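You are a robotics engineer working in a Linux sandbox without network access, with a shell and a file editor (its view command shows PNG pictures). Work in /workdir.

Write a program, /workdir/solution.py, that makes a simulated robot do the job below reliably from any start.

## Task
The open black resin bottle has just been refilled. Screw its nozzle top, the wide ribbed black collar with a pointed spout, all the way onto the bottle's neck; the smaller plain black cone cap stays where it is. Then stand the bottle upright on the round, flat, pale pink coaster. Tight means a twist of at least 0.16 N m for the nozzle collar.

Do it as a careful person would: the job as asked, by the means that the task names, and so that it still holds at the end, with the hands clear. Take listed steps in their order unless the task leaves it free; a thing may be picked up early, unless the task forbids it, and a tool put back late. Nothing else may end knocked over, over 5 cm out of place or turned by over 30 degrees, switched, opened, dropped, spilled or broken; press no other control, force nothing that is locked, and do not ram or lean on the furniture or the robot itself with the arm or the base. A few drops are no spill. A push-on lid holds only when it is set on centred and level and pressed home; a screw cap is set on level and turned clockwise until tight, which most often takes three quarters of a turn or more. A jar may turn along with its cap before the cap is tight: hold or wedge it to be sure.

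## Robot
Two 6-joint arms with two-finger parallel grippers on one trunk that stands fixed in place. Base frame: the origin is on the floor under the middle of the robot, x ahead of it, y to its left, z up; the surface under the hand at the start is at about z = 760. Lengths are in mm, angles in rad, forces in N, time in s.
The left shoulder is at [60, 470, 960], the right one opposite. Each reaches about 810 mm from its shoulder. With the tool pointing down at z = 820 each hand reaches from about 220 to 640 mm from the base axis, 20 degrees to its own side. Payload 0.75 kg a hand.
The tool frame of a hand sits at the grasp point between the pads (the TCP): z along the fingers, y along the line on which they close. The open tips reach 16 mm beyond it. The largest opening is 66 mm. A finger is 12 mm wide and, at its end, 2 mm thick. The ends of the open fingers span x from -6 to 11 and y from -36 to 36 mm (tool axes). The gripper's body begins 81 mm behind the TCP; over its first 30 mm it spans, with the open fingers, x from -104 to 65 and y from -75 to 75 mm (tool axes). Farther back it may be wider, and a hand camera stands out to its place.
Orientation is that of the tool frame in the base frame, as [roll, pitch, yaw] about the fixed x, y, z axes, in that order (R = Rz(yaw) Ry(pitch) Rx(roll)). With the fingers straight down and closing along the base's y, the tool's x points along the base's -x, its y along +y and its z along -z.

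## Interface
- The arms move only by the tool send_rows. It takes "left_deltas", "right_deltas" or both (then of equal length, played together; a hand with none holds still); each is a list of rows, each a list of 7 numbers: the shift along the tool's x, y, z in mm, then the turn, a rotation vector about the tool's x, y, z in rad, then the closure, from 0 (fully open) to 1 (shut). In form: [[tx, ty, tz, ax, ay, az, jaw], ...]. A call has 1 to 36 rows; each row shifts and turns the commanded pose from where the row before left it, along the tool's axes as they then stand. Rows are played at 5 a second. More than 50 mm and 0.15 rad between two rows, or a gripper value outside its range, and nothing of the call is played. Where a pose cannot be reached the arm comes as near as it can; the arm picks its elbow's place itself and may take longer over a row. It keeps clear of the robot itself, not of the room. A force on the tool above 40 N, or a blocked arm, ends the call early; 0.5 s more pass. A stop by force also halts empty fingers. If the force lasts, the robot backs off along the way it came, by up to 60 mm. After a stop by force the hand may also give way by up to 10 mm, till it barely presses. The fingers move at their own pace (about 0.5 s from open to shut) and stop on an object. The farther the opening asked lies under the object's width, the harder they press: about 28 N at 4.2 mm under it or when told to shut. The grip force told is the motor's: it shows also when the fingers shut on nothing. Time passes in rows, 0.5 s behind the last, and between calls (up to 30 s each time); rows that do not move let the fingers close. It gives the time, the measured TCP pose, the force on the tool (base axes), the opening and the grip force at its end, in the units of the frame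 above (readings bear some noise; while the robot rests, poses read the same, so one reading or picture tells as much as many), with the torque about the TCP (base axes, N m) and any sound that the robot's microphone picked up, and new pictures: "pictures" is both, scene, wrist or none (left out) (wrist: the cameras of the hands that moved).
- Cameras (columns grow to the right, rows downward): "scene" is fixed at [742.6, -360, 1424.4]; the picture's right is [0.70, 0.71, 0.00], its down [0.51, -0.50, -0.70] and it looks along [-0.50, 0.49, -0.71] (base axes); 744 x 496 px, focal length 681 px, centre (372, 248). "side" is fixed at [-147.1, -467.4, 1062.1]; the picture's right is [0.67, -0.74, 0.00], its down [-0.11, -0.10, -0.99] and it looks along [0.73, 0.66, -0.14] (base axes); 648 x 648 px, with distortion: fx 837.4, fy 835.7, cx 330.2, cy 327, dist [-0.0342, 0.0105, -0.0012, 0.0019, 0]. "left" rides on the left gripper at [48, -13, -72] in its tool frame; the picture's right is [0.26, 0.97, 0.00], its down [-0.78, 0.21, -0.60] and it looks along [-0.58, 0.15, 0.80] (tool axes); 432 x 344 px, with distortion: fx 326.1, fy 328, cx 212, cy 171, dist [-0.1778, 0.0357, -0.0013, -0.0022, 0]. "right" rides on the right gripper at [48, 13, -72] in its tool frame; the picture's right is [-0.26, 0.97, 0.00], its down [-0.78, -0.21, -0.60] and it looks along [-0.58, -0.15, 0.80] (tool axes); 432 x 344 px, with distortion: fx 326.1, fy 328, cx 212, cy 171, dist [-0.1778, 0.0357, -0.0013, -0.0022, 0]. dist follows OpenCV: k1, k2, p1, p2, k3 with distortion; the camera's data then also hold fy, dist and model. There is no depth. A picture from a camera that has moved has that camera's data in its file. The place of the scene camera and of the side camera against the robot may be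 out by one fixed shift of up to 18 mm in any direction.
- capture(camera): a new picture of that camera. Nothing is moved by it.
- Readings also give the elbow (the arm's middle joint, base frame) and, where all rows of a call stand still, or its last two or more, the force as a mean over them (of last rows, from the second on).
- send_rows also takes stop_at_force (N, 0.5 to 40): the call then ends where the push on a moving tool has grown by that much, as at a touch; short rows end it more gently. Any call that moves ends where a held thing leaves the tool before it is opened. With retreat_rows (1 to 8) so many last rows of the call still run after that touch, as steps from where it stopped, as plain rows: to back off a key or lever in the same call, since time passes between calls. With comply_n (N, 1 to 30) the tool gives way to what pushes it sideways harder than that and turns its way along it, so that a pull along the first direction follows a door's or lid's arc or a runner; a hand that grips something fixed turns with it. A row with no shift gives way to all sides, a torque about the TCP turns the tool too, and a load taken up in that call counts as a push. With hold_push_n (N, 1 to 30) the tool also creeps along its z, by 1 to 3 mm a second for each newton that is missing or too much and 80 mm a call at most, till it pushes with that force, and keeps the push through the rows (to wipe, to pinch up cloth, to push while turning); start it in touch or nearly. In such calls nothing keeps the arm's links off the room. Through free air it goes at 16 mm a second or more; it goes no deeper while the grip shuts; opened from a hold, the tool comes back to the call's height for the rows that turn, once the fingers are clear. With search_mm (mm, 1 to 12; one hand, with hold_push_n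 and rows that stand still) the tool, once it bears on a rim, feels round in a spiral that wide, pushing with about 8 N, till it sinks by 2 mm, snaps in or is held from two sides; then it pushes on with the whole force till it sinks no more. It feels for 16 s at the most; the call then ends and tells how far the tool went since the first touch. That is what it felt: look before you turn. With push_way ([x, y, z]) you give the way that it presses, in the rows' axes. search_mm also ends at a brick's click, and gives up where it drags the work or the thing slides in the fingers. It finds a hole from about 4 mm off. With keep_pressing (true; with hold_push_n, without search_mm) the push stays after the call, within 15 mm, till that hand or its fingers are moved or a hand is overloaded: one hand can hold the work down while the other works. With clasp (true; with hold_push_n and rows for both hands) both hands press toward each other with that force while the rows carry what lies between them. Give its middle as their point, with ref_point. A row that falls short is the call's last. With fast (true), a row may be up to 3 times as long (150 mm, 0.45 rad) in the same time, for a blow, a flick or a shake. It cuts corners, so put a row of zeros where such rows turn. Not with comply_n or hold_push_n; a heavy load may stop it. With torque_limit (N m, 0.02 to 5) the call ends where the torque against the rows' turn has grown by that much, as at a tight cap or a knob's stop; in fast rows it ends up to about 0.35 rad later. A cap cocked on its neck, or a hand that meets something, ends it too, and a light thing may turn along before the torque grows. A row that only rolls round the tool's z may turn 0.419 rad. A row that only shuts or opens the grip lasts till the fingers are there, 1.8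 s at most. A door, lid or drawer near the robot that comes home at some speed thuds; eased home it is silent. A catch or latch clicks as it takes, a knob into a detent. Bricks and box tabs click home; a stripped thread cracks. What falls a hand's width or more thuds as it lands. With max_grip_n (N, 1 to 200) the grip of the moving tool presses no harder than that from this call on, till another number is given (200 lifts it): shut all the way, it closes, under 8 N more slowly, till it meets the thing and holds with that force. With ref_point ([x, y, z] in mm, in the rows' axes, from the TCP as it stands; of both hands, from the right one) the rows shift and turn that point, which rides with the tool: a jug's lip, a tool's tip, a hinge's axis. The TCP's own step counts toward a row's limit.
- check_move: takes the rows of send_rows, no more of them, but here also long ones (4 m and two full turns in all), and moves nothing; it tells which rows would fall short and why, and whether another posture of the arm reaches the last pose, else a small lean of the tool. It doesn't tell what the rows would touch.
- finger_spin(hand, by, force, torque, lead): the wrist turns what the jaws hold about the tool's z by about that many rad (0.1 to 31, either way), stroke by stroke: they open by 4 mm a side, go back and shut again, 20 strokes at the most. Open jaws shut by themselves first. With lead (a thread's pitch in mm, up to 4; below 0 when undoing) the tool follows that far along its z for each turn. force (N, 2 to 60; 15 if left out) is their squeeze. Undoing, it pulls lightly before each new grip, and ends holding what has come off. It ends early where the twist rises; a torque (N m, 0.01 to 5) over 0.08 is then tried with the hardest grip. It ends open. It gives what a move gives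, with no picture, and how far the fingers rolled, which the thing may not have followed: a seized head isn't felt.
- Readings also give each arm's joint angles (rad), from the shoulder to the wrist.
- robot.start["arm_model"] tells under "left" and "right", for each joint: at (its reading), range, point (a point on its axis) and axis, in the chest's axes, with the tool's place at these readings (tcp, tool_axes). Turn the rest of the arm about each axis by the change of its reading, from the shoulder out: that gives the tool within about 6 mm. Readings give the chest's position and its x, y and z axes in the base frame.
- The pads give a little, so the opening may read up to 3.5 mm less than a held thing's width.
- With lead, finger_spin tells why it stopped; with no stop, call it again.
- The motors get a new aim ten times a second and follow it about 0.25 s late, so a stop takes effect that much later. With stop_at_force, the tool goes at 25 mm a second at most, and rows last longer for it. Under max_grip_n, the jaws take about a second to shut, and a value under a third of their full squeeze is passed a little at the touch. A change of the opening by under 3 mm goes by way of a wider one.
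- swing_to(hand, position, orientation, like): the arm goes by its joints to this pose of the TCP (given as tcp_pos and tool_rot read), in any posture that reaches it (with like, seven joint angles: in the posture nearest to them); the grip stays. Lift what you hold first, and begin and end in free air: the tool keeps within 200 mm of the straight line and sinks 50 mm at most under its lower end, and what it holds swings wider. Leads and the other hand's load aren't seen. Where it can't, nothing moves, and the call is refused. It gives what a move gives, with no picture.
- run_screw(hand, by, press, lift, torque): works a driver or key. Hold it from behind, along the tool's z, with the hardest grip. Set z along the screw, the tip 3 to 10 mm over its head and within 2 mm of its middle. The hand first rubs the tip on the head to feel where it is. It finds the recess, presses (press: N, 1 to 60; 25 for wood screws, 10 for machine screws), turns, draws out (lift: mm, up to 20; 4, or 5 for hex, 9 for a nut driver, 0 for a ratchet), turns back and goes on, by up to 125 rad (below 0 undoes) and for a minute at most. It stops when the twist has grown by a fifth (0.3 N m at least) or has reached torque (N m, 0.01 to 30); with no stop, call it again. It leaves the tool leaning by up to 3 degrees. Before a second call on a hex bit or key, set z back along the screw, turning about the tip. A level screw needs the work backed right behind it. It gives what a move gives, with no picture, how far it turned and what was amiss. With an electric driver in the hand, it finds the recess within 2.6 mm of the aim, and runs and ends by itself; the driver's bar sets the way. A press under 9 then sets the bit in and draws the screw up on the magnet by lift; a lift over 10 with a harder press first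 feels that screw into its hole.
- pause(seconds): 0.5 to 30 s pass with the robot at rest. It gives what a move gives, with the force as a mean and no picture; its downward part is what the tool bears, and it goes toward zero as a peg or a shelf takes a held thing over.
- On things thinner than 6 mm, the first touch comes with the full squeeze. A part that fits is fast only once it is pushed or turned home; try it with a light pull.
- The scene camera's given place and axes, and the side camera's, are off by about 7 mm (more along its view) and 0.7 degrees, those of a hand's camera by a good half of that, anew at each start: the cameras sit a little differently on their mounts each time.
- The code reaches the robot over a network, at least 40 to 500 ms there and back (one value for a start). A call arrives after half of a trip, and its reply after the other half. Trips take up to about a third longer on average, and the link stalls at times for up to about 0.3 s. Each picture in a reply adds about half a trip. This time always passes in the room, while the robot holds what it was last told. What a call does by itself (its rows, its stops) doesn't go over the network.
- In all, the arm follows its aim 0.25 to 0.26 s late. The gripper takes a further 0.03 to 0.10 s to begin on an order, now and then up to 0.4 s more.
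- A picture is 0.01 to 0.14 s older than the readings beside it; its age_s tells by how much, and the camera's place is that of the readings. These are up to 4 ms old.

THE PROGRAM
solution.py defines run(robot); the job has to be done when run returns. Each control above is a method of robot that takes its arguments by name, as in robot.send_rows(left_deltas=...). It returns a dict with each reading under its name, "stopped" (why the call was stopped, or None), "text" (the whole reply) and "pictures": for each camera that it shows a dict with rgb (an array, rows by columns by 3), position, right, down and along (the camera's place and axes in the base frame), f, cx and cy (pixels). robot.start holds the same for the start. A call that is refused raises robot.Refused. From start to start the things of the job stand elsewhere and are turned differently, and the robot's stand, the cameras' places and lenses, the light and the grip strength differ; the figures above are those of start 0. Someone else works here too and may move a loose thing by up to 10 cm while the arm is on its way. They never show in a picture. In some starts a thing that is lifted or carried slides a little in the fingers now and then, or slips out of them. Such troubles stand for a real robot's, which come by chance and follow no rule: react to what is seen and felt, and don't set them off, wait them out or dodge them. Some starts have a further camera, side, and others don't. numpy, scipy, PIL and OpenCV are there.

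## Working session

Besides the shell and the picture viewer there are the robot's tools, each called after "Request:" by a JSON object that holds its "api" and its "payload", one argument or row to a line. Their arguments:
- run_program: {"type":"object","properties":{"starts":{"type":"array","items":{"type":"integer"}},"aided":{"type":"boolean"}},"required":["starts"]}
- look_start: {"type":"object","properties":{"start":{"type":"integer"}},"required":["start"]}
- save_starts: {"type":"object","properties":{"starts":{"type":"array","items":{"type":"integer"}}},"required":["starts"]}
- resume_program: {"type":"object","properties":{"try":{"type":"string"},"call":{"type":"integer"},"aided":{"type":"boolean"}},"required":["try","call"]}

Start 0 reads:
clock: 0.0
left_tcp_pos: [336.6, 110.7, 1010.8]
left_tool_rot: [3.131, -0.008, 3.14]
left_contact_force: [0.3, 1.2, 0.0]
left_torque: [-0.06, -0.05, 0.02]
left_opening: 66.0
left_gripper_force: 0.0
left_joint angles: [0.915, 0.34, 0.0, 1.272, 0.002, 1.543, 0.911]
left_elbow: [155.0, 346.2, 1223.1]
right_tcp_pos: [371.3, -190.9, 1012.0]
right_tool_rot: [-3.135, -0.01, -3.14]
right_contact_force: [0.8, 0.6, -0.3]
right_torque: [0.03, -0.03, -0.03]
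right_opening: 66.0
right_gripper_force: 0.1
right_joint angles: [0.73, 0.216, 0.0, 1.45, 0.002, 1.489, 0.728]
right_elbow: [151.0, -388.0, 1240.0]
chest position: [0.0, 0.0, 959.9]
chest axes: [[1.0, -0.0002, 0.0], [0.0002, 1.0, 0.0], [0.0, 0.0, 1.0]]
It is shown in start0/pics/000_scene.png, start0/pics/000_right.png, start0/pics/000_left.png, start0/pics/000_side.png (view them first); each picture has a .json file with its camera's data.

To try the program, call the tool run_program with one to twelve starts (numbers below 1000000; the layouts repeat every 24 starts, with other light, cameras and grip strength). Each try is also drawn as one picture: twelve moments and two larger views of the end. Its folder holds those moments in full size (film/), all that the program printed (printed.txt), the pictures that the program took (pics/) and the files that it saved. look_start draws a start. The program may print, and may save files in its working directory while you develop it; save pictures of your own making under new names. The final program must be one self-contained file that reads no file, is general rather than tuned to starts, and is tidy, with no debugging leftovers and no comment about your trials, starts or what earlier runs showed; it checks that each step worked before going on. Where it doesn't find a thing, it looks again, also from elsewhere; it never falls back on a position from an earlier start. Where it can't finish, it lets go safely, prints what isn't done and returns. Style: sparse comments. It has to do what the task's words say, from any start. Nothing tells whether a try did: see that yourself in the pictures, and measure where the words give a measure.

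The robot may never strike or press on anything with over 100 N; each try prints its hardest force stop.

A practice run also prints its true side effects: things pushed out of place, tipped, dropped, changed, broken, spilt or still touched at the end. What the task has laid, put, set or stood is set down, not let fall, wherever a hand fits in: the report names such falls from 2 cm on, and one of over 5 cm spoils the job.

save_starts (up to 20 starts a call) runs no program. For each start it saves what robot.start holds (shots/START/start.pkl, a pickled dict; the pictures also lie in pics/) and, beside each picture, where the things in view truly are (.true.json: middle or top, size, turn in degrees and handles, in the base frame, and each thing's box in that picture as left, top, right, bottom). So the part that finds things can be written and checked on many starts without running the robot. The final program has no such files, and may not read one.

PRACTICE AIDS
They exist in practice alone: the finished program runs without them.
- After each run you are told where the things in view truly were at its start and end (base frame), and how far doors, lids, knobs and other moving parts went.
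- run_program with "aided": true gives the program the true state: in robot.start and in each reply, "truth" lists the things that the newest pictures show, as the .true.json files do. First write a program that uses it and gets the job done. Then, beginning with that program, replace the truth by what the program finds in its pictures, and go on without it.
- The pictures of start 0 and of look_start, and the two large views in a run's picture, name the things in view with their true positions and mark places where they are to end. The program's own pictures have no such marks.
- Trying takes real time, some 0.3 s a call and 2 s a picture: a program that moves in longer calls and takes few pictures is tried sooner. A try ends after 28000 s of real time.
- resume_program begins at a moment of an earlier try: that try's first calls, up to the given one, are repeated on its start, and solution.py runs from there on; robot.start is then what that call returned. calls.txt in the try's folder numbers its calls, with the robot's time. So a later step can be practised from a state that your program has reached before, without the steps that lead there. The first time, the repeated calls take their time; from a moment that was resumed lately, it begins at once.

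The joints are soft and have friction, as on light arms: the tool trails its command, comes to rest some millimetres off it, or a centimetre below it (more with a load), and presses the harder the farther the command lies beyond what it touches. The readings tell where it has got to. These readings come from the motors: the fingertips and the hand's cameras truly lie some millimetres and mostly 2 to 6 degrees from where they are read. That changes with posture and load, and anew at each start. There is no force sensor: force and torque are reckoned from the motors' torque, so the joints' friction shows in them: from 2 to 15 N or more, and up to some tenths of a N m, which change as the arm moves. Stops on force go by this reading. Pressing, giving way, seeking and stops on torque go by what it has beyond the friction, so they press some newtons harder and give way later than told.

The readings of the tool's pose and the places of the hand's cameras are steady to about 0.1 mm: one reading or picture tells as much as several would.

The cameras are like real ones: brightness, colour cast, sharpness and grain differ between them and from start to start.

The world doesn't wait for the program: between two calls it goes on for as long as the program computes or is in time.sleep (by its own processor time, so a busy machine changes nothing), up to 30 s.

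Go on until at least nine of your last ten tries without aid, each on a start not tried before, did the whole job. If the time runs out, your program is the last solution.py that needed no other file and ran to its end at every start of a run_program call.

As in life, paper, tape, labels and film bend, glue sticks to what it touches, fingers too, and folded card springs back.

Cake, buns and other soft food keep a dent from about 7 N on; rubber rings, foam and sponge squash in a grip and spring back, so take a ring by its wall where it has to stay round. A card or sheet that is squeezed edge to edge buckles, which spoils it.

```bash
cd /workdir; ls -laR . | head -50; cat start0/pics/*.json; nproc; free -g; python3 -c "import cv2, scipy, numpy; print(cv2.__version__, scipy.__version__, numpy.__version__)"; pip list 2>/dev/null
```

```text
.:
total 16
drwxr-xr-x  4 agent agent 4096 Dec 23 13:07 .
drwxr-xr-x 22 root  root  4096 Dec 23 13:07 ..
drwxr-xr-x  2 agent agent 4096 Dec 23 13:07 pics
drwxr-xr-x  3 agent agent 4096 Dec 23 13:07 start0

./pics:
total 8
drwxr-xr-x 2 agent agent 4096 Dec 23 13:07 .
drwxr-xr-x 4 agent agent 4096 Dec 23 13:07 ..

./start0:
total 12
drwxr-xr-x 3 agent agent 4096 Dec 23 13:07 .
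drwxr-xr-x 4 agent agent 4096 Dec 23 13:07 ..
drwxr-xr-x 2 agent agent 4096 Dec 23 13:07 pics

./start0/pics:
total 1616
drwxr-xr-x 2 agent agent   4096 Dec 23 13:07 .
drwxr-xr-x 3 agent agent   4096 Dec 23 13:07 ..
-rw-r--r-- 1 agent agent    273 Jan  1  1970 000_left.json
-rw-r--r-- 1 agent agent 236398 Jan  1  1970 000_left.png
-rw-r--r-- 1 agent agent    277 Jan  1  1970 000_right.json
-rw-r--r-- 1 agent agent 223167 Jan  1  1970 000_right.png
-rw-r--r-- 1 agent agent    196 Jan  1  1970 000_scene.json
-rw-r--r-- 1 agent agent 675059 Jan  1  1970 000_scene.png
-rw-r--r-- 1 agent agent    276 Jan  1  1970 000_side.json
-rw-r--r-- 1 agent agent 490561 Jan  1  1970 000_side.png
{"position": [288.6, 97.4, 1082.5], "right": [-0.253, 0.9674, 0.013], "down": [0.7818, 0.1966, 0.5917], "along": [0.5698, 0.1598, -0.8061], "f": 326.1, "cx": 212.0, "cy": 171.0, "fy": 328.0, "dist": [-0.1778, 0.0357, -0.0013, -0.0022, 0], "model": "radial", "age_s": 0.035}{"position": [324.3, -177.1, 1084.7], "right": [0.2554, 0.9668, -0.0097], "down": [0.783, -0.2009, 0.5887], "along": [0.5672, -0.158, -0.8083], "f": 326.1, "cx": 212.0, "cy": 171.0, "fy": 328.0, "dist": [-0.1778, 0.0357, -0.0013, -0.0022, 0], "model": "radial", "age_s": 0.056}{"position": [742.6, -360.0, 1424.4], "right": [0.7031, 0.7111, 0.0], "down": [0.5065, -0.5008, -0.7019], "along": [-0.4991, 0.4935, -0.7123], "f": 681.4, "cx": 372.0, "cy": 248.0, "age_s": 0.079}{"position": [-147.1, -467.4, 1062.1], "right": [0.6715, -0.741, 0.0], "down": [-0.1063, -0.0963, -0.9897], "along": [0.7334, 0.6645, -0.1434], "f": 837.4, "cx": 330.2, "cy": 327.0, "fy": 835.7, "dist": [-0.0342, 0.0105, -0.0012, 0.0019, 0], "model": "radial", "age_s": 0.036}2
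               total        used        free      shared  buff/cache   available
Mem:               3           0           3           0           0           3
Swap:              0           0           0
4.12.0 1.16.1 2.3.5
```

View /workdir/start0/pics/000_scene.png

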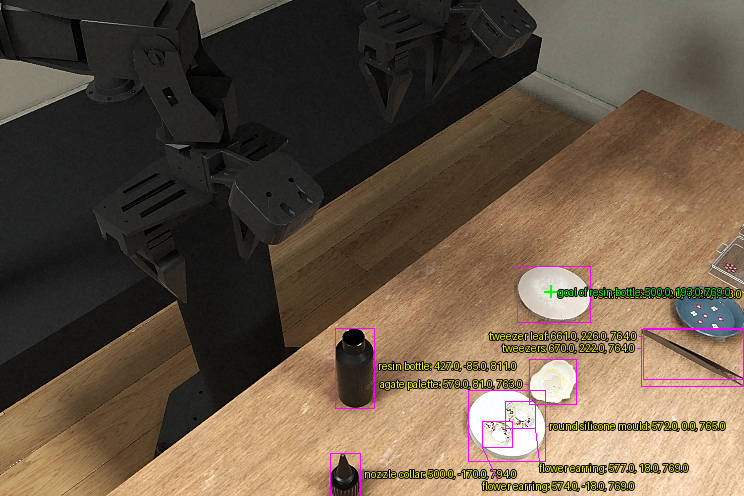

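View /workdir/start0/pics/000_right.png

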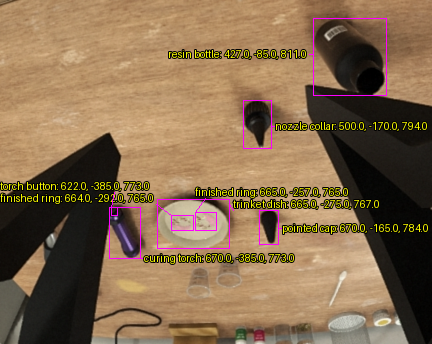

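View /workdir/start0/pics/000_left.png

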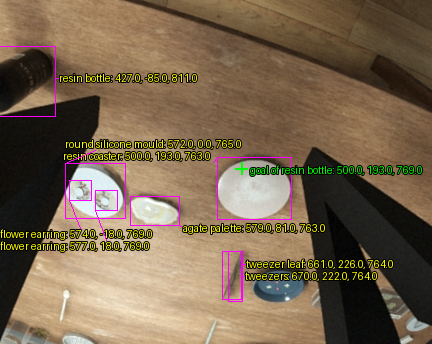

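View /workdir/start0/pics/000_side.png

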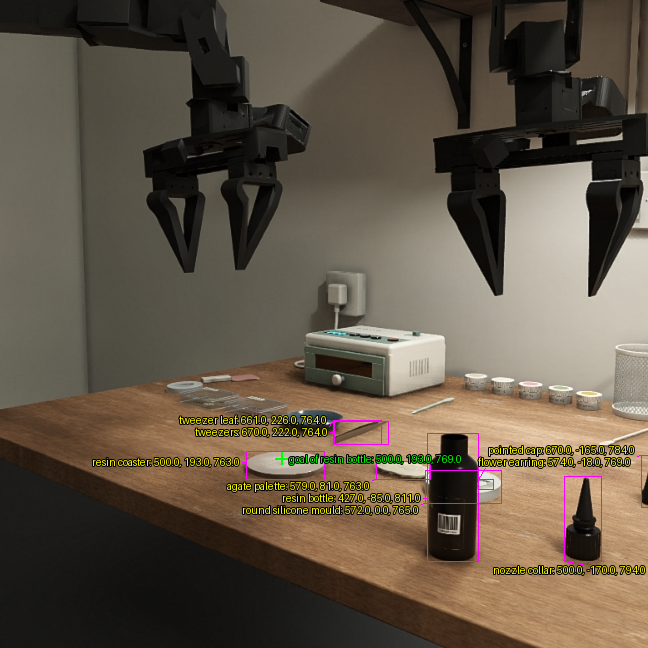

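Request:
{"api": "save_starts", "payload": {
  "starts": [0,1,2,3,4,5,6,7,8,9,10,11,12,13,14,15,16,17,18,19]
}}

```text
shots/0: start.pkl, pics/000_scene.true.json, pics/000_right.true.json, pics/000_left.true.json, pics/000_side.true.json
shots/1: start.pkl, pics/000_scene.true.json, pics/000_right.true.json, pics/000_left.true.json, pics/000_side.true.json
shots/2: start.pkl, pics/000_scene.true.json, pics/000_right.true.json, pics/000_left.true.json, pics/000_side.true.json
shots/3: start.pkl, pics/000_scene.true.json, pics/000_right.true.json, pics/000_left.true.json, pics/000_side.true.json
shots/4: start.pkl, pics/000_scene.true.json, pics/000_right.true.json, pics/000_left.true.json, pics/000_side.true.json
shots/5: start.pkl, pics/000_scene.true.json, pics/000_right.true.json, pics/000_left.true.json, pics/000_side.true.json
shots/6: start.pkl, pics/000_scene.true.json, pics/000_right.true.json, pics/000_left.true.json, pics/000_side.true.json
shots/7: start.pkl, pics/000_scene.true.json, pics/000_right.true.json, pics/000_left.true.json, pics/000_side.true.json
shots/8: start.pkl, pics/000_scene.true.json, pics/000_right.true.json, pics/000_left.true.json, pics/000_side.true.json
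shots/9: start.pkl, pics/000_scene.true.json, pics/000_right.true.json, pics/000_left.true.json, pics/000_side.true.json
shots/10: start.pkl, pics/000_scene.true.json, pics/000_right.true.json, pics/000_left.true.json, pics/000_side.true.json
shots/11: start.pkl, pics/000_scene.true.json, pics/000_right.true.json, pics/000_left.true.json, pics/000_side.true.json
shots/12: start.pkl, pics/000_scene.true.json, pics/000_right.true.json, pics/000_left.true.json, pics/000_side.true.json
shots/13: start.pkl, pics/000_scene.true.json, pics/000_right.true.json, pics/000_left.true.json, pics/000_side.true.json
shots/14: start.pkl, pics/000_scene.true.json, pics/000_right.true.json, pics/000_left.true.json, pics/000_side.true.json
shots/15: start.pkl, pics/000_scene.true.json, pics/000_right.true.json, pics/000_left.true.json, pics/000_side.true.json
shots/16: start.pkl, pics/000_scene.true.json, pics/000_right.true.json, pics/000_left.true.json, pics/000_side.true.json
shots/17: start.pkl, pics/000_scene.true.json, pics/000_right.true.json, pics/000_left.true.json, pics/000_side.true.json
shots/18: start.pkl, pics/000_scene.true.json, pics/000_right.true.json, pics/000_left.true.json, pics/000_side.true.json
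shots/19: start.pkl, pics/000_scene.true.json, pics/000_right.true.json, pics/000_left.true.json, pics/000_side.true.json
```

```bash
cd /workdir; ls shots/0 shots/0/pics; cat shots/0/pics/000_scene.true.json; echo; cat shots/0/pics/000_right.true.json; echo; python3 -c "
import pickle
s=pickle.load(open('shots/0/start.pkl','rb'))
for k,v in s.items():
    if k=='pictures':
        for c,p in v.items():
            print(c,{a:(b if a!='rgb' else b.shape) for a,b in p.items()})
    else: print(k,repr(v))
"
```

```text
shots/0:
pics
start.pkl

shots/0/pics:
000_left.json
000_left.png
000_left.true.json
000_right.json
000_right.png
000_right.true.json
000_scene.json
000_scene.png
000_scene.true.json
000_side.json
000_side.png
000_side.true.json
{"time_s": 0.0, "things": [{"name": "resin bottle", "centre": [427.0, -85.0, 811.0], "size": [41.0, 41.0, 103.0], "yaw": 18.0, "tilt": 0, "foot_top_z": [760.0, 863.0], "box": [335, 328, 374, 408]}, {"name": "resin coaster", "centre": [500.0, 193.0, 763.0], "size": [90.0, 90.0, 6.0], "yaw": -74.0, "tilt": 0, "foot_top_z": [760.0, 766.0], "box": [517, 266, 590, 322]}, {"name": "nozzle collar", "centre": [500.0, -170.0, 794.0], "size": [29.0, 29.0, 68.0], "yaw": -90.0, "tilt": 0, "foot_top_z": [760.0, 828.0], "box": [330, 453, 360, 496]}, {"name": "agate palette", "centre": [579.0, 81.0, 763.0], "size": [65.0, 45.0, 7.0], "yaw": -90.0, "tilt": 0, "foot_top_z": [760.0, 767.0], "box": [529, 359, 576, 404]}, {"name": "flower earring", "centre": [574.0, -18.0, 769.0], "size": [30.0, 30.0, 2.0], "yaw": -90.0, "tilt": 0, "foot_top_z": [768.0, 770.0], "box": [482, 421, 512, 447]}, {"name": "flower earring", "centre": [577.0, 18.0, 769.0], "size": [30.0, 31.0, 2.0], "yaw": -90.0, "tilt": 0, "foot_top_z": [768.0, 770.0], "box": [505, 401, 535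, 428]}, {"name": "round silicone mould", "centre": [572.0, 0.0, 765.0], "size": [80.0, 81.0, 11.0], "yaw": -90.0, "tilt": 0, "foot_top_z": [760.0, 771.0], "box": [468, 390, 545, 461]}, {"name": "pointed cap", "centre": [670.0, -165.0, 784.0], "size": [26.0, 26.0, 48.0], "yaw": -90.0, "tilt": 0, "foot_top_z": [760.0, 808.0]}, {"name": "finished ring", "centre": [665.0, -257.0, 765.0], "size": [30.0, 31.0, 3.0], "yaw": -70.0, "tilt": 0, "foot_top_z": [764.0, 767.0]}, {"name": "trinket dish", "centre": [665.0, -275.0, 767.0], "size": [104.0, 104.0, 15.0], "yaw": -90.0, "tilt": 0, "foot_top_z": [760.0, 775.0]}, {"name": "finished ring", "centre": [664.0, -292.0, 765.0], "size": [30.0, 30.0, 3.0], "yaw": -10.0, "tilt": 0, "foot_top_z": [764.0, 767.0]}, {"name": "torch button", "centre": [622.0, -385.0, 773.0], "handles": [[620.0, -385.0, 773.0]], "moves": "slides", "axis": [1.0, 0.0, 0.0], "now": -0.0, "shut_open": [0.0, 2.0]}, {"name": "curing torch", "centre": [670.0, -385.0, 773.0], "size": [92.0, 30.0, 26.0], "yaw": 0.0, "tilt": 0, "foot_top_z": [760.0, 786.0]}, {"name": "tweezers", "centre": [670.0, 222.0, 764.0], "size": [120.0, 5.0, 9.0], "yaw": 7.0, "tilt": 0, "foot_top_z": [760.0, 769.0], "box": [641, 329, 743, 386]}, {"name": "tweezer leaf", "centre": [661.0, 226.0, 764.0], "moves": "turns", "axis": [0.01, 0.0, -1.0], "pivot": [625.0, 220.0, 764.0], "now": -0.0, "shut_open": [0.0, 5.0], "box": [643, 328, 744, 379]}]}
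{"time_s": 0.0, "things": [{"name": "resin bottle", "centre": [427.0, -85.0, 811.0], "size": [41.0, 41.0, 103.0], "yaw": 18.0, "tilt": 0, "foot_top_z": [760.0, 863.0], "box": [313, 18, 386, 95]}, {"name": "resin coaster", "centre": [500.0, 193.0, 763.0], "size": [90.0, 90.0, 6.0], "yaw": -74.0, "tilt": 0, "foot_top_z": [760.0, 766.0]}, {"name": "nozzle collar", "centre": [500.0, -170.0, 794.0], "size": [29.0, 29.0, 68.0], "yaw": -90.0, "tilt": 0, "foot_top_z": [760.0, 828.0], "box": [243, 100, 271, 148]}, {"name": "agate palette", "centre": [579.0, 81.0, 763.0], "size": [65.0, 45.0, 7.0], "yaw": -90.0, "tilt": 0, "foot_top_z": [760.0, 767.0]}, {"name": "flower earring", "centre": [574.0, -18.0, 769.0], "size": [30.0, 30.0, 2.0], "yaw": -90.0, "tilt": 0, "foot_top_z": [768.0, 770.0]}, {"name": "flower earring", "centre": [577.0, 18.0, 769.0], "size": [30.0, 31.0, 2.0], "yaw": -90.0, "tilt": 0, "foot_top_z": [768.0, 770.0]}, {"name": "round silicone mould", "centre": [572.0, 0.0, 765.0], "size": [80.0, 81.0, 11.0], "yaw": -90.0, "tilt": 0, "foot_top_z": [760.0, 771.0]}, {"name": "pointed cap", "centre": [670.0, -165.0, 784.0], "size": [26.0, 26.0, 48.0], "yaw": -90.0, "tilt": 0, "foot_top_z": [760.0, 808.0], "box": [259, 210, 278, 244]}, {"name": "finished ring", "centre": [665.0, -257.0, 765.0], "size": [30.0, 31.0, 3.0], "yaw": -70.0, "tilt": 0, "foot_top_z": [764.0, 767.0], "box": [195, 212, 216, 230]}, {"name": "trinket dish", "centre": [665.0, -275.0, 767.0], "size": [104.0, 104.0, 15.0], "yaw": -90.0, "tilt": 0, "foot_top_z": [760.0, 775.0], "box": [157, 199, 229, 248]}, {"name": "finished ring", "centre": [664.0, -292.0, 765.0], "size": [30.0, 30.0, 3.0], "yaw": -10.0, "tilt": 0, "foot_top_z": [764.0, 767.0], "box": [171, 215, 193, 230]}, {"name": "torch button", "centre":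 [622.0, -385.0, 773.0], "handles": [[620.0, -385.0, 773.0]], "moves": "slides", "axis": [1.0, 0.0, 0.0], "now": -0.0, "shut_open": [0.0, 2.0], "box": [111, 207, 117, 215]}, {"name": "curing torch", "centre": [670.0, -385.0, 773.0], "size": [92.0, 30.0, 26.0], "yaw": 0.0, "tilt": 0, "foot_top_z": [760.0, 786.0], "box": [109, 207, 140, 258]}, {"name": "tweezers", "centre": [670.0, 222.0, 764.0], "size": [120.0, 5.0, 9.0], "yaw": 7.0, "tilt": 0, "foot_top_z": [760.0, 769.0]}, {"name": "tweezer leaf", "centre": [661.0, 226.0, 764.0], "moves": "turns", "axis": [0.01, 0.0, -1.0], "pivot": [625.0, 220.0, 764.0], "now": -0.0, "shut_open": [0.0, 5.0]}]}
stopped None
text 'clock: 0.0\nleft_tcp_pos: [336.6, 110.7, 1010.8]\nleft_tool_rot: [3.131, -0.008, 3.14]\nleft_contact_force: [0.3, 1.2, 0.0]\nleft_torque: [-0.06, -0.05, 0.02]\nleft_opening: 66.0\nleft_gripper_force: 0.0\nleft_joint angles: [0.915, 0.34, 0.0, 1.272, 0.002, 1.543, 0.911]\nleft_elbow: [155.0, 346.2, 1223.1]\nright_tcp_pos: [371.3, -190.9, 1012.0]\nright_tool_rot: [-3.135, -0.01, -3.14]\nright_contact_force: [0.8, 0.6, -0.3]\nright_torque: [0.03, -0.03, -0.03]\nright_opening: 66.0\nright_gripper_force: 0.1\nright_joint angles: [0.73, 0.216, 0.0, 1.45, 0.002, 1.489, 0.728]\nright_elbow: [151.0, -388.0, 1240.0]\nchest position: [0.0, 0.0, 959.9]\nchest axes: [[1.0, -0.0002, 0.0], [0.0002, 1.0, 0.0], [0.0, 0.0, 1.0]]'
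clock 0.0
left_tcp_pos [336.6, 110.7, 1010.8]
left_tool_rot [3.131, -0.008, 3.14]
left_contact_force [0.3, 1.2, 0.0]
left_torque [-0.06, -0.05, 0.02]
left_opening 66.0
left_gripper_force 0.0
left_joint angles [0.915, 0.34, 0.0, 1.272, 0.002, 1.543, 0.911]
left_elbow [155.0, 346.2, 1223.1]
right_tcp_pos [371.3, -190.9, 1012.0]
right_tool_rot [-3.135, -0.01, -3.14]
right_contact_force [0.8, 0.6, -0.3]
right_torque [0.03, -0.03, -0.03]
right_opening 66.0
right_gripper_force 0.1
right_joint angles [0.73, 0.216, 0.0, 1.45, 0.002, 1.489, 0.728]
right_elbow [151.0, -388.0, 1240.0]
chest position [0.0, 0.0, 959.9]
chest axes [[1.0, -0.0002, 0.0], [0.0002, 1.0, 0.0], [0.0, 0.0, 1.0]]
scene {'position': array([ 742.6, -360. , 1424.4]), 'right': array([0.7031, 0.7111, 0.    ]), 'down': array([ 0.5065, -0.5008, -0.7019]), 'along': array([-0.4991,  0.4935, -0.7123]), 'f': 681.4, 'cx': 372.0, 'cy': 248.0, 'age_s': 0.079, 'rgb': (496, 744, 3)}
right {'position': array([ 324.3, -177.1, 1084.7]), 'right': array([ 0.2554,  0.9668, -0.0097]), 'down': array([ 0.783 , -0.2009,  0.5887]), 'along': array([ 0.5672, -0.158 , -0.8083]), 'f': 326.1, 'cx': 212.0, 'cy': 171.0, 'fy': 328.0, 'dist': array([-0.1778,  0.0357, -0.0013, -0.0022,  0.    ]), 'model': 'radial', 'age_s': 0.056, 'rgb': (344, 432, 3)}
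left {'position': array([ 288.6,   97.4, 1082.5]), 'right': array([-0.253 ,  0.9674,  0.013 ]), 'down': array([0.7818, 0.1966, 0.5917]), 'along': array([ 0.5698,  0.1598, -0.8061]), 'f': 326.1, 'cx': 212.0, 'cy': 171.0, 'fy': 328.0, 'dist': array([-0.1778,  0.0357, -0.0013, -0.0022,  0.    ]), 'model': 'radial', 'age_s': 0.035, 'rgb': (344, 432, 3)}
side {'position': array([-147.1, -467.4, 1062.1]), 'right': array([ 0.6715, -0.741 ,  0.    ]), 'down': array([-0.1063, -0.0963, -0.9897]), 'along': array([ 0.7334,  0.6645, -0.1434]), 'f': 837.4, 'cx': 330.2, 'cy': 327.0, 'fy': 835.7, 'dist': array([-0.0342,  0.0105, -0.0012,  0.0019,  0.    ]), 'model': 'radial', 'age_s': 0.036, 'rgb': (648, 648, 3)}
arm_model {'left': {'at': [0.91438, 0.33999, 0.0, 1.272, 0.00087, 1.5427, 0.91141], 'range': [[-3.05433, 3.05433], [-1.81514, 1.22173], [0.0, 0.0], [0.03491, 3.10669], [-3.05433, 3.05433], [-1.8326, 2.19911], [-3.05433, 3.05433]], 'point': [[60.0, 470.0, -48.0], [60.0, 470.0, 0.0], [60.0, 470.0, 0.0], [155.3, 346.3, 263.0], [277.3, 188.0, 254.7], [338.2, 108.8, 250.6], [337.3, 109.8, 145.9]], 'axis': [[0.0, 0.0, -1.0], [0.7922, 0.6102, 0.0], [0.0, 0.0, 0.0], [0.7922, 0.6102, 0.0], [-0.6097, 0.7916, 0.0412], [0.7922, 0.6103, -0.0009], [0.0088, -0.0099, 0.9999]], 'slides': [False, False, False, False, False, False, False], 'tcp': [336.6, 110.8, 50.9], 'tool_axes': [[-1.0, 0.0022, 0.008], [0.0022, 0.9999, 0.0098], [-0.008, 0.0099, -0.9999]]}, 'right': {'at': [0.7299, 0.21555, 0.0, 1.45107, 0.00192, 1.48859, 0.72763], 'range': [[-3.05433, 3.05433], [-1.81514, 1.22173], [0.0, 0.0], [0.03491, 3.10669], [-3.05433, 3.05433], [-1.8326, 2.19911], [-3.05433, 3.05433]], 'point': [[60.0, -470.0, -48.1], [60.0, -470.0, 0.0], [60.0, -470.0, 0.0], [151.2, -388.4, 280.3], [299.6, -255.7, 261.2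], [373.7, -189.3, 251.6], [372.6, -190.1, 146.9]], 'axis': [[0.0, 0.0, 1.0], [-0.6667, 0.7453, 0.0], [0.0, 0.0, 0.0], [-0.6667, 0.7453, 0.0], [0.7419, 0.6637, -0.0957], [-0.6666, 0.7454, 0.0019], [-0.0114, -0.0076, -0.9999]], 'slides': [False, False, False, False, False, False, False], 'tcp': [371.6, -190.8, 51.9], 'tool_axes': [[-0.9999, -0.0011, 0.0106], [-0.0012, 1.0, -0.0076], [-0.0106, -0.0076, -0.9999]]}}
```

Request:
{"api": "save_starts", "payload": {
  "starts": [20,21,22,23,24,25,26,27,28,29,30,31,32,33,34,35,36,37,38,39]
}}

```text
shots/20: start.pkl, pics/000_scene.true.json, pics/000_right.true.json, pics/000_left.true.json, pics/000_side.true.json
shots/21: start.pkl, pics/000_scene.true.json, pics/000_right.true.json, pics/000_left.true.json, pics/000_side.true.json
shots/22: start.pkl, pics/000_scene.true.json, pics/000_right.true.json, pics/000_left.true.json, pics/000_side.true.json
shots/23: start.pkl, pics/000_scene.true.json, pics/000_right.true.json, pics/000_left.true.json, pics/000_side.true.json
shots/24: start.pkl, pics/000_scene.true.json, pics/000_right.true.json, pics/000_left.true.json, pics/000_side.true.json
shots/25: start.pkl, pics/000_scene.true.json, pics/000_right.true.json, pics/000_left.true.json, pics/000_side.true.json
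shots/26: start.pkl, pics/000_scene.true.json, pics/000_right.true.json, pics/000_left.true.json, pics/000_side.true.json
shots/27: start.pkl, pics/000_scene.true.json, pics/000_right.true.json, pics/000_left.true.json, pics/000_side.true.json
shots/28: start.pkl, pics/000_scene.true.json, pics/000_right.true.json, pics/000_left.true.json, pics/000_side.true.json
shots/29: start.pkl, pics/000_scene.true.json, pics/000_right.true.json, pics/000_left.true.json, pics/000_side.true.json
shots/30: start.pkl, pics/000_scene.true.json, pics/000_right.true.json, pics/000_left.true.json, pics/000_side.true.json
shots/31: start.pkl, pics/000_scene.true.json, pics/000_right.true.json, pics/000_left.true.json, pics/000_side.true.json
shots/32: start.pkl, pics/000_scene.true.json, pics/000_right.true.json, pics/000_left.true.json, pics/000_side.true.json
shots/33: start.pkl, pics/000_scene.true.json, pics/000_right.true.json, pics/000_left.true.json, pics/000_side.true.json
shots/34: start.pkl, pics/000_scene.true.json, pics/000_right.true.json, pics/000_left.true.json, pics/000_side.true.json
shots/35: start.pkl, pics/000_scene.true.json, pics/000_right.true.json, pics/000_left.true.json, pics/000_side.true.json
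shots/36: start.pkl, pics/000_scene.true.json, pics/000_right.true.json, pics/000_left.true.json, pics/000_side.true.json
shots/37: start.pkl, pics/000_scene.true.json, pics/000_right.true.json, pics/000_left.true.json, pics/000_side.true.json
shots/38: start.pkl, pics/000_scene.true.json, pics/000_right.true.json, pics/000_left.true.json, pics/000_side.true.json
shots/39: start.pkl, pics/000_scene.true.json, pics/000_right.true.json, pics/000_left.true.json, pics/000_side.true.json
```

```bash
cd /workdir; cat > summ.py <<'E'
import pickle,json,glob,os,numpy as np
for s in sorted(int(x) for x in os.listdir('shots')):
    st=pickle.load(open(f'shots/{s}/start.pkl','rb'))
    T={}
    for f in glob.glob(f'shots/{s}/pics/*.true.json'):
        for t in json.load(open(f))['things']: T[t['name']]=t
    def g(n):
        t=T.get(n)
        return '---' if t is None else f"{[int(x) for x in t['centre']]} {[int(x) for x in t['size']]} t{t['tilt']}"
    print(s,'B',g('resin bottle'),'N',g('nozzle collar'),'C',g('resin coaster'),'P',g('pointed cap'),list(st['pictures'])[3:], st['chest position'],st['pictures']['scene']['position'], st['pictures']['scene']['f'])
E
python3 summ.py
```

```text
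0 B [427, -85, 811] [41, 41, 103] t0 N [500, -170, 794] [29, 29, 68] t0 C [500, 193, 763] [90, 90, 6] t0 P [670, -165, 784] [26, 26, 48] t0 ['side'] [0.0, 0.0, 959.9] [ 742.6 -360.  1424.4] 681.4
1 B [319, 20, 811] [41, 41, 103] t0 N [450, -120, 794] [29, 29, 68] t0 C [360, 134, 763] [90, 90, 6] t0 P [620, -115, 784] [26, 26, 48] t0 ['side'] [-0.2, 0.1, 960.2] [ 289.2 -606.9 1294.8] 681.4
2 B [357, 0, 811] [41, 41, 103] t0 N [500, -170, 794] [29, 29, 68] t0 C [434, 131, 763] [90, 90, 6] t0 P [670, -165, 784] [26, 26, 48] t0 ['side'] [0.1, 0.0, 959.9] [ 693.3  431.6 1414.8] 681.4
3 B [389, -60, 811] [41, 41, 103] t0 N [500, -270, 794] [29, 29, 68] t0 C [454, 124, 763] [90, 90, 6] t0 P --- ['side'] [0.1, -0.0, 960.0] [ 830.9  411.4 1820.1] 681.4
4 B [360, -12, 811] [41, 41, 103] t0 N [450, -170, 794] [29, 29, 68] t0 C [384, 203, 763] [90, 90, 6] t0 P [620, -165, 784] [26, 26, 48] t0 ['side'] [0.1, 0.0, 960.0] [ 590.3  476.9 1457.1] 587.4
5 B [495, 65, 811] [41, 41, 103] t0 N [450, -20, 794] [29, 29, 68] t0 C [405, 242, 763] [90, 90, 6] t0 P [620, -15, 784] [26, 26, 48] t0 ['side'] [0.1, 0.2, 960.0] [ 742.3  486.4 1358. ] 648.3
6 B [377, -29, 811] [41, 41, 103] t0 N [500, -120, 794] [29, 29, 68] t0 C [396, 139, 763] [90, 90, 6] t0 P [670, -115, 784] [26, 26, 48] t0 ['side'] [0.0, 0.1, 960.0] [ 665.1 -506.4 1282.5] 681.4
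7 B [377, -74, 811] [41, 41, 103] t0 N [500, -170, 794] [29, 29, 68] t0 C [484, 180, 763] [90, 90, 6] t0 P --- ['side'] [0.2, 0.1, 960.0] [ 691.  -519.9 1289.6] 681.4
8 B [354, 49, 811] [41, 41, 103] t0 N [500, -70, 794] [29, 29, 68] t0 C [513, 230, 763] [90, 90, 6] t0 P [670, -65, 784] [26, 26, 48] t0 ['side'] [-0.0, 0.0, 960.1] [ 735.5 -347.5 1376.6] 681.4
9 B [385, 21, 811] [41, 41, 103] t0 N [450, -120, 794] [29, 29, 68] t0 C [375, 138, 763] [90, 90, 6] t0 P [620, -115, 784] [26, 26, 48] t0 ['side'] [-0.1, 0.0, 960.0] [ 677.6  -94.5 1521. ] 681.4
10 B [357, 14, 811] [41, 41, 103] t0 N [450, -120, 794] [29, 29, 68] t0 C [407, 156, 763] [90, 90, 6] t0 P [620, -115, 784] [26, 26, 48] t0 ['side'] [0.1, -0.0, 960.0] [ 678.   173.4 1517.7] 640.8
11 B [474, -221, 811] [41, 41, 103] t0 N [304, -403, 794] [29, 29, 68] t0 C [374, -161, 763] [90, 90, 6] t0 P [428, -520, 784] [26, 26, 48] t0 ['side'] [-0.0, -0.2, 960.0] [ 140.  -816.  1274.2] 681.4
12 B [364, 1, 811] [41, 41, 103] t0 N [450, -170, 794] [29, 29, 68] t0 C [442, 146, 763] [90, 90, 6] t0 P [620, -165, 784] [26, 26, 48] t0 ['side'] [0.2, 0.1, 960.1] [  57.6 -374.7 1491.8] 681.4
13 B [444, 32, 811] [41, 41, 103] t0 N [450, -120, 794] [29, 29, 68] t0 C [464, 160, 763] [90, 90, 6] t0 P [620, -115, 784] [26, 26, 48] t0 ['side'] [-0.0, -0.0, 960.0] [ 560.6 -481.1 1359.6] 681.4
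14 B [410, 31, 811] [41, 41, 103] t0 N [400, -170, 794] [29, 29, 68] t0 C [426, 170, 763] [90, 90, 6] t0 P [570, -165, 784] [26, 26, 48] t0 ['side'] [0.0, 0.0, 960.0] [ 744.7  -77.2 1510.3] 681.4
15 B [465, -47, 811] [41, 41, 103] t0 N [500, -170, 794] [29, 29, 68] t0 C [555, 151, 763] [90, 90, 6] t0 P [670, -165, 784] [26, 26, 48] t0 ['side'] [-0.1, 0.1, 960.1] [ 701.8  448.3 1405.9] 560.8
16 B [347, -39, 811] [41, 41, 103] t0 N [450, -120, 794] [29, 29, 68] t0 C [369, 153, 763] [90, 90, 6] t0 P --- ['side'] [0.1, 0.1, 960.0] [ 709.  -191.2 1472. ] 681.4
17 B [367, -40, 811] [41, 41, 103] t0 N [500, -70, 794] [29, 29, 68] t0 C [406, 157, 763] [90, 90, 6] t0 P [670, -65, 784] [26, 26, 48] t0 ['side'] [-0.1, 0.2, 960.0] [ 782.4  224.  1406.7] 629.3
18 B [382, -126, 811] [41, 41, 103] t0 N [450, -120, 794] [29, 29, 68] t0 C [401, 182, 763] [90, 90, 6] t0 P [620, -115, 784] [26, 26, 48] t0 ['side'] [0.1, 0.0, 960.1] [ 418.2 -489.9 1398.2] 681.4
19 B [404, -171, 811] [41, 41, 103] t0 N [500, -170, 794] [29, 29, 68] t0 C [419, 165, 763] [90, 90, 6] t0 P --- ['side'] [-0.2, 0.1, 960.0] [ 725.9 -498.1 1335.9] 681.4
20 B [353, -54, 811] [41, 41, 103] t0 N [400, -120, 794] [29, 29, 68] t0 C [369, 167, 763] [90, 90, 6] t0 P [570, -115, 784] [26, 26, 48] t0 ['side'] [0.2, 0.1, 960.2] [ 762.7  643.6 1621.8] 681.4
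21 B [441, -105, 811] [41, 41, 103] t0 N [450, -170, 794] [29, 29, 68] t0 C [381, 119, 763] [90, 90, 6] t0 P [620, -165, 784] [26, 26, 48] t0 ['side'] [-0.0, 0.2, 960.1] [ 636.6  490.1 1342.2] 668.4
22 B [415, -46, 811] [41, 41, 103] t0 N [450, -120, 794] [29, 29, 68] t0 C [351, 145, 763] [90, 90, 6] t0 P [620, -115, 784] [26, 26, 48] t0 ['side'] [-0.1, 0.0, 960.0] [ 372.   593.8 1331.9] 594.3
23 B [497, -34, 811] [41, 41, 103] t0 N [450, -120, 794] [29, 29, 68] t0 C [358, 160, 763] [90, 90, 6] t0 P --- ['side'] [-0.0, -0.0, 960.0] [ 727.7  589.7 1736. ] 681.4
24 B [427, -85, 811] [41, 41, 103] t0 N [500, -170, 794] [29, 29, 68] t0 C [500, 193, 763] [90, 90, 6] t0 P [670, -165, 784] [26, 26, 48] t0 ['side'] [0.1, -0.1, 960.0] [ 768.3  424.5 1417. ] 610.2
25 B [319, 20, 811] [41, 41, 103] t0 N [450, -120, 794] [29, 29, 68] t0 C [360, 134, 763] [90, 90, 6] t0 P --- ['side'] [0.1, -0.2, 960.0] [ 560.6  529.2 1364.7] 667.2
26 B [357, 0, 811] [41, 41, 103] t0 N [500, -170, 794] [29, 29, 68] t0 C [434, 131, 763] [90, 90, 6] t0 P [670, -165, 784] [26, 26, 48] t0 ['side'] [-0.2, 0.0, 960.1] [-107.3 -408.6 1404. ] 681.4
27 B [389, -60, 811] [41, 41, 103] t0 N [500, -270, 794] [29, 29, 68] t0 C [454, 124, 763] [90, 90, 6] t0 P [670, -265, 784] [26, 26, 48] t0 ['side'] [0.1, -0.0, 960.1] [ 817.2   -9.4 1512.1] 647.0
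28 B [360, -12, 811] [41, 41, 103] t0 N [450, -170, 794] [29, 29, 68] t0 C [384, 203, 763] [90, 90, 6] t0 P [620, -165, 784] [26, 26, 48] t0 ['side'] [0.0, -0.0, 960.2] [-186.1  458.4 1341. ] 653.1
29 B [495, 65, 811] [41, 41, 103] t0 N [450, -20, 794] [29, 29, 68] t0 C [405, 242, 763] [90, 90, 6] t0 P [620, -15, 784] [26, 26, 48] t0 ['side'] [0.1, 0.1, 960.0] [ 764.9  482.6 1336.1] 651.5
30 B [377, -29, 811] [41, 41, 103] t0 N [500, -120, 794] [29, 29, 68] t0 C [396, 139, 763] [90, 90, 6] t0 P [670, -115, 784] [26, 26, 48] t0 ['side'] [0.1, -0.0, 960.1] [ 916.3  331.8 1782.2] 681.4
31 B [377, -74, 811] [41, 41, 103] t0 N [500, -170, 794] [29, 29, 68] t0 C [484, 180, 763] [90, 90, 6] t0 P [670, -165, 784] [26, 26, 48] t0 ['side'] [0.0, -0.0, 959.9] [ 829.8  -71.6 1485.2] 661.8
32 B [354, 49, 811] [41, 41, 103] t0 N [500, -70, 794] [29, 29, 68] t0 C [513, 230, 763] [90, 90, 6] t0 P [670, -65, 784] [26, 26, 48] t0 ['side'] [-0.1, -0.0, 959.9] [ 670.4 -310.4 1458.7] 681.4
33 B [385, 21, 811] [41, 41, 103] t0 N [450, -120, 794] [29, 29, 68] t0 C [375, 138, 763] [90, 90, 6] t0 P --- ['side'] [-0.1, -0.1, 960.0] [-163.1  428.6 1314.8] 670.0
34 B [357, 14, 811] [41, 41, 103] t0 N [450, -120, 794] [29, 29, 68] t0 C [407, 156, 763] [90, 90, 6] t0 P [620, -115, 784] [26, 26, 48] t0 ['side'] [-0.1, -0.1, 960.1] [ 668.8 -272.6 1459.7] 681.4
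35 B [474, -221, 811] [41, 41, 103] t0 N [304, -403, 794] [29, 29, 68] t0 C [374, -161, 763] [90, 90, 6] t0 P [428, -520, 784] [26, 26, 48] t0 ['side'] [0.0, -0.2, 959.8] [-172.  -399.6 1467.7] 681.4
36 B [364, 1, 811] [41, 41, 103] t0 N [450, -170, 794] [29, 29, 68] t0 C [442, 146, 763] [90, 90, 6] t0 P --- ['side'] [-0.1, 0.1, 960.0] [ 729.  -361.7 1387.6] 681.4
37 B [444, 32, 811] [41, 41, 103] t0 N [450, -120, 794] [29, 29, 68] t0 C [464, 160, 763] [90, 90, 6] t0 P [620, -115, 784] [26, 26, 48] t0 ['side'] [0.1, 0.1, 960.1] [ 700.7 -184.4 1500.8] 681.4
38 B [410, 31, 811] [41, 41, 103] t0 N [400, -170, 794] [29, 29, 68] t0 C [426, 170, 763] [90, 90, 6] t0 P [570, -165, 784] [26, 26, 48] t0 ['side'] [-0.1, -0.0, 960.0] [ 775.5 -567.1 1713. ] 681.4
39 B [465, -47, 811] [41, 41, 103] t0 N [500, -170, 794] [29, 29, 68] t0 C [555, 151, 763] [90, 90, 6] t0 P --- ['side'] [0.0, -0.1, 960.1] [ 629.5  512.5 1384.3] 561.6
```

```bash
cd /workdir; cat > mont.py <<'E'
import sys,cv2,numpy as np
def mont(files,out,cols,w=None,labels=None):
    ims=[cv2.imread(f) if isinstance(f,str) else f for f in files]
    if w is None: w=ims[0].shape[1]
    ims=[cv2.resize(i,(w,int(i.shape[0]*w/i.shape[1])),interpolation=cv2.INTER_AREA if w<i.shape[1] else cv2.INTER_CUBIC) for i in ims]
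    h=max(i.shape[0] for i in ims)
    rows=(len(ims)+cols-1)//cols
    M=np.zeros((rows*h,cols*w,3),np.uint8)
    for k,i in enumerate(ims):
        i=i.copy()
        if labels: cv2.putText(i,str(labels[k]),(4,16),0,0.55,(0,255,255),2)
        M[k//cols*h:k//cols*h+i.shape[0],k%cols*w:k%cols*w+w]=i
    cv2.imwrite(out,M)
if __name__=='__main__':
    mont(sys.argv[4:],sys.argv[1],int(sys.argv[2]),int(sys.argv[3]),[f.split('/')[-1][:-4] for f in sys.argv[4:]])
E
mkdir -p v; python3 -c "
from mont import mont
r=range(1,13)
mont([f'shots/{s}/pics/000_scene.png' for s in r],'v/a.png',3,640,list(r))
mont([f'shots/{s}/pics/000_side.png' for s in r],'v/b.png',4,480,list(r))
mont([f'shots/{s}/pics/000_{c}.png' for s in [0,1,2,3,5,11,18,23] for c in ('right','left')],'v/c.png',4,432,[s for s in [0,1,2,3,5,11,18,23] for c in (0,1)])
"
```

```text
(no output)
```

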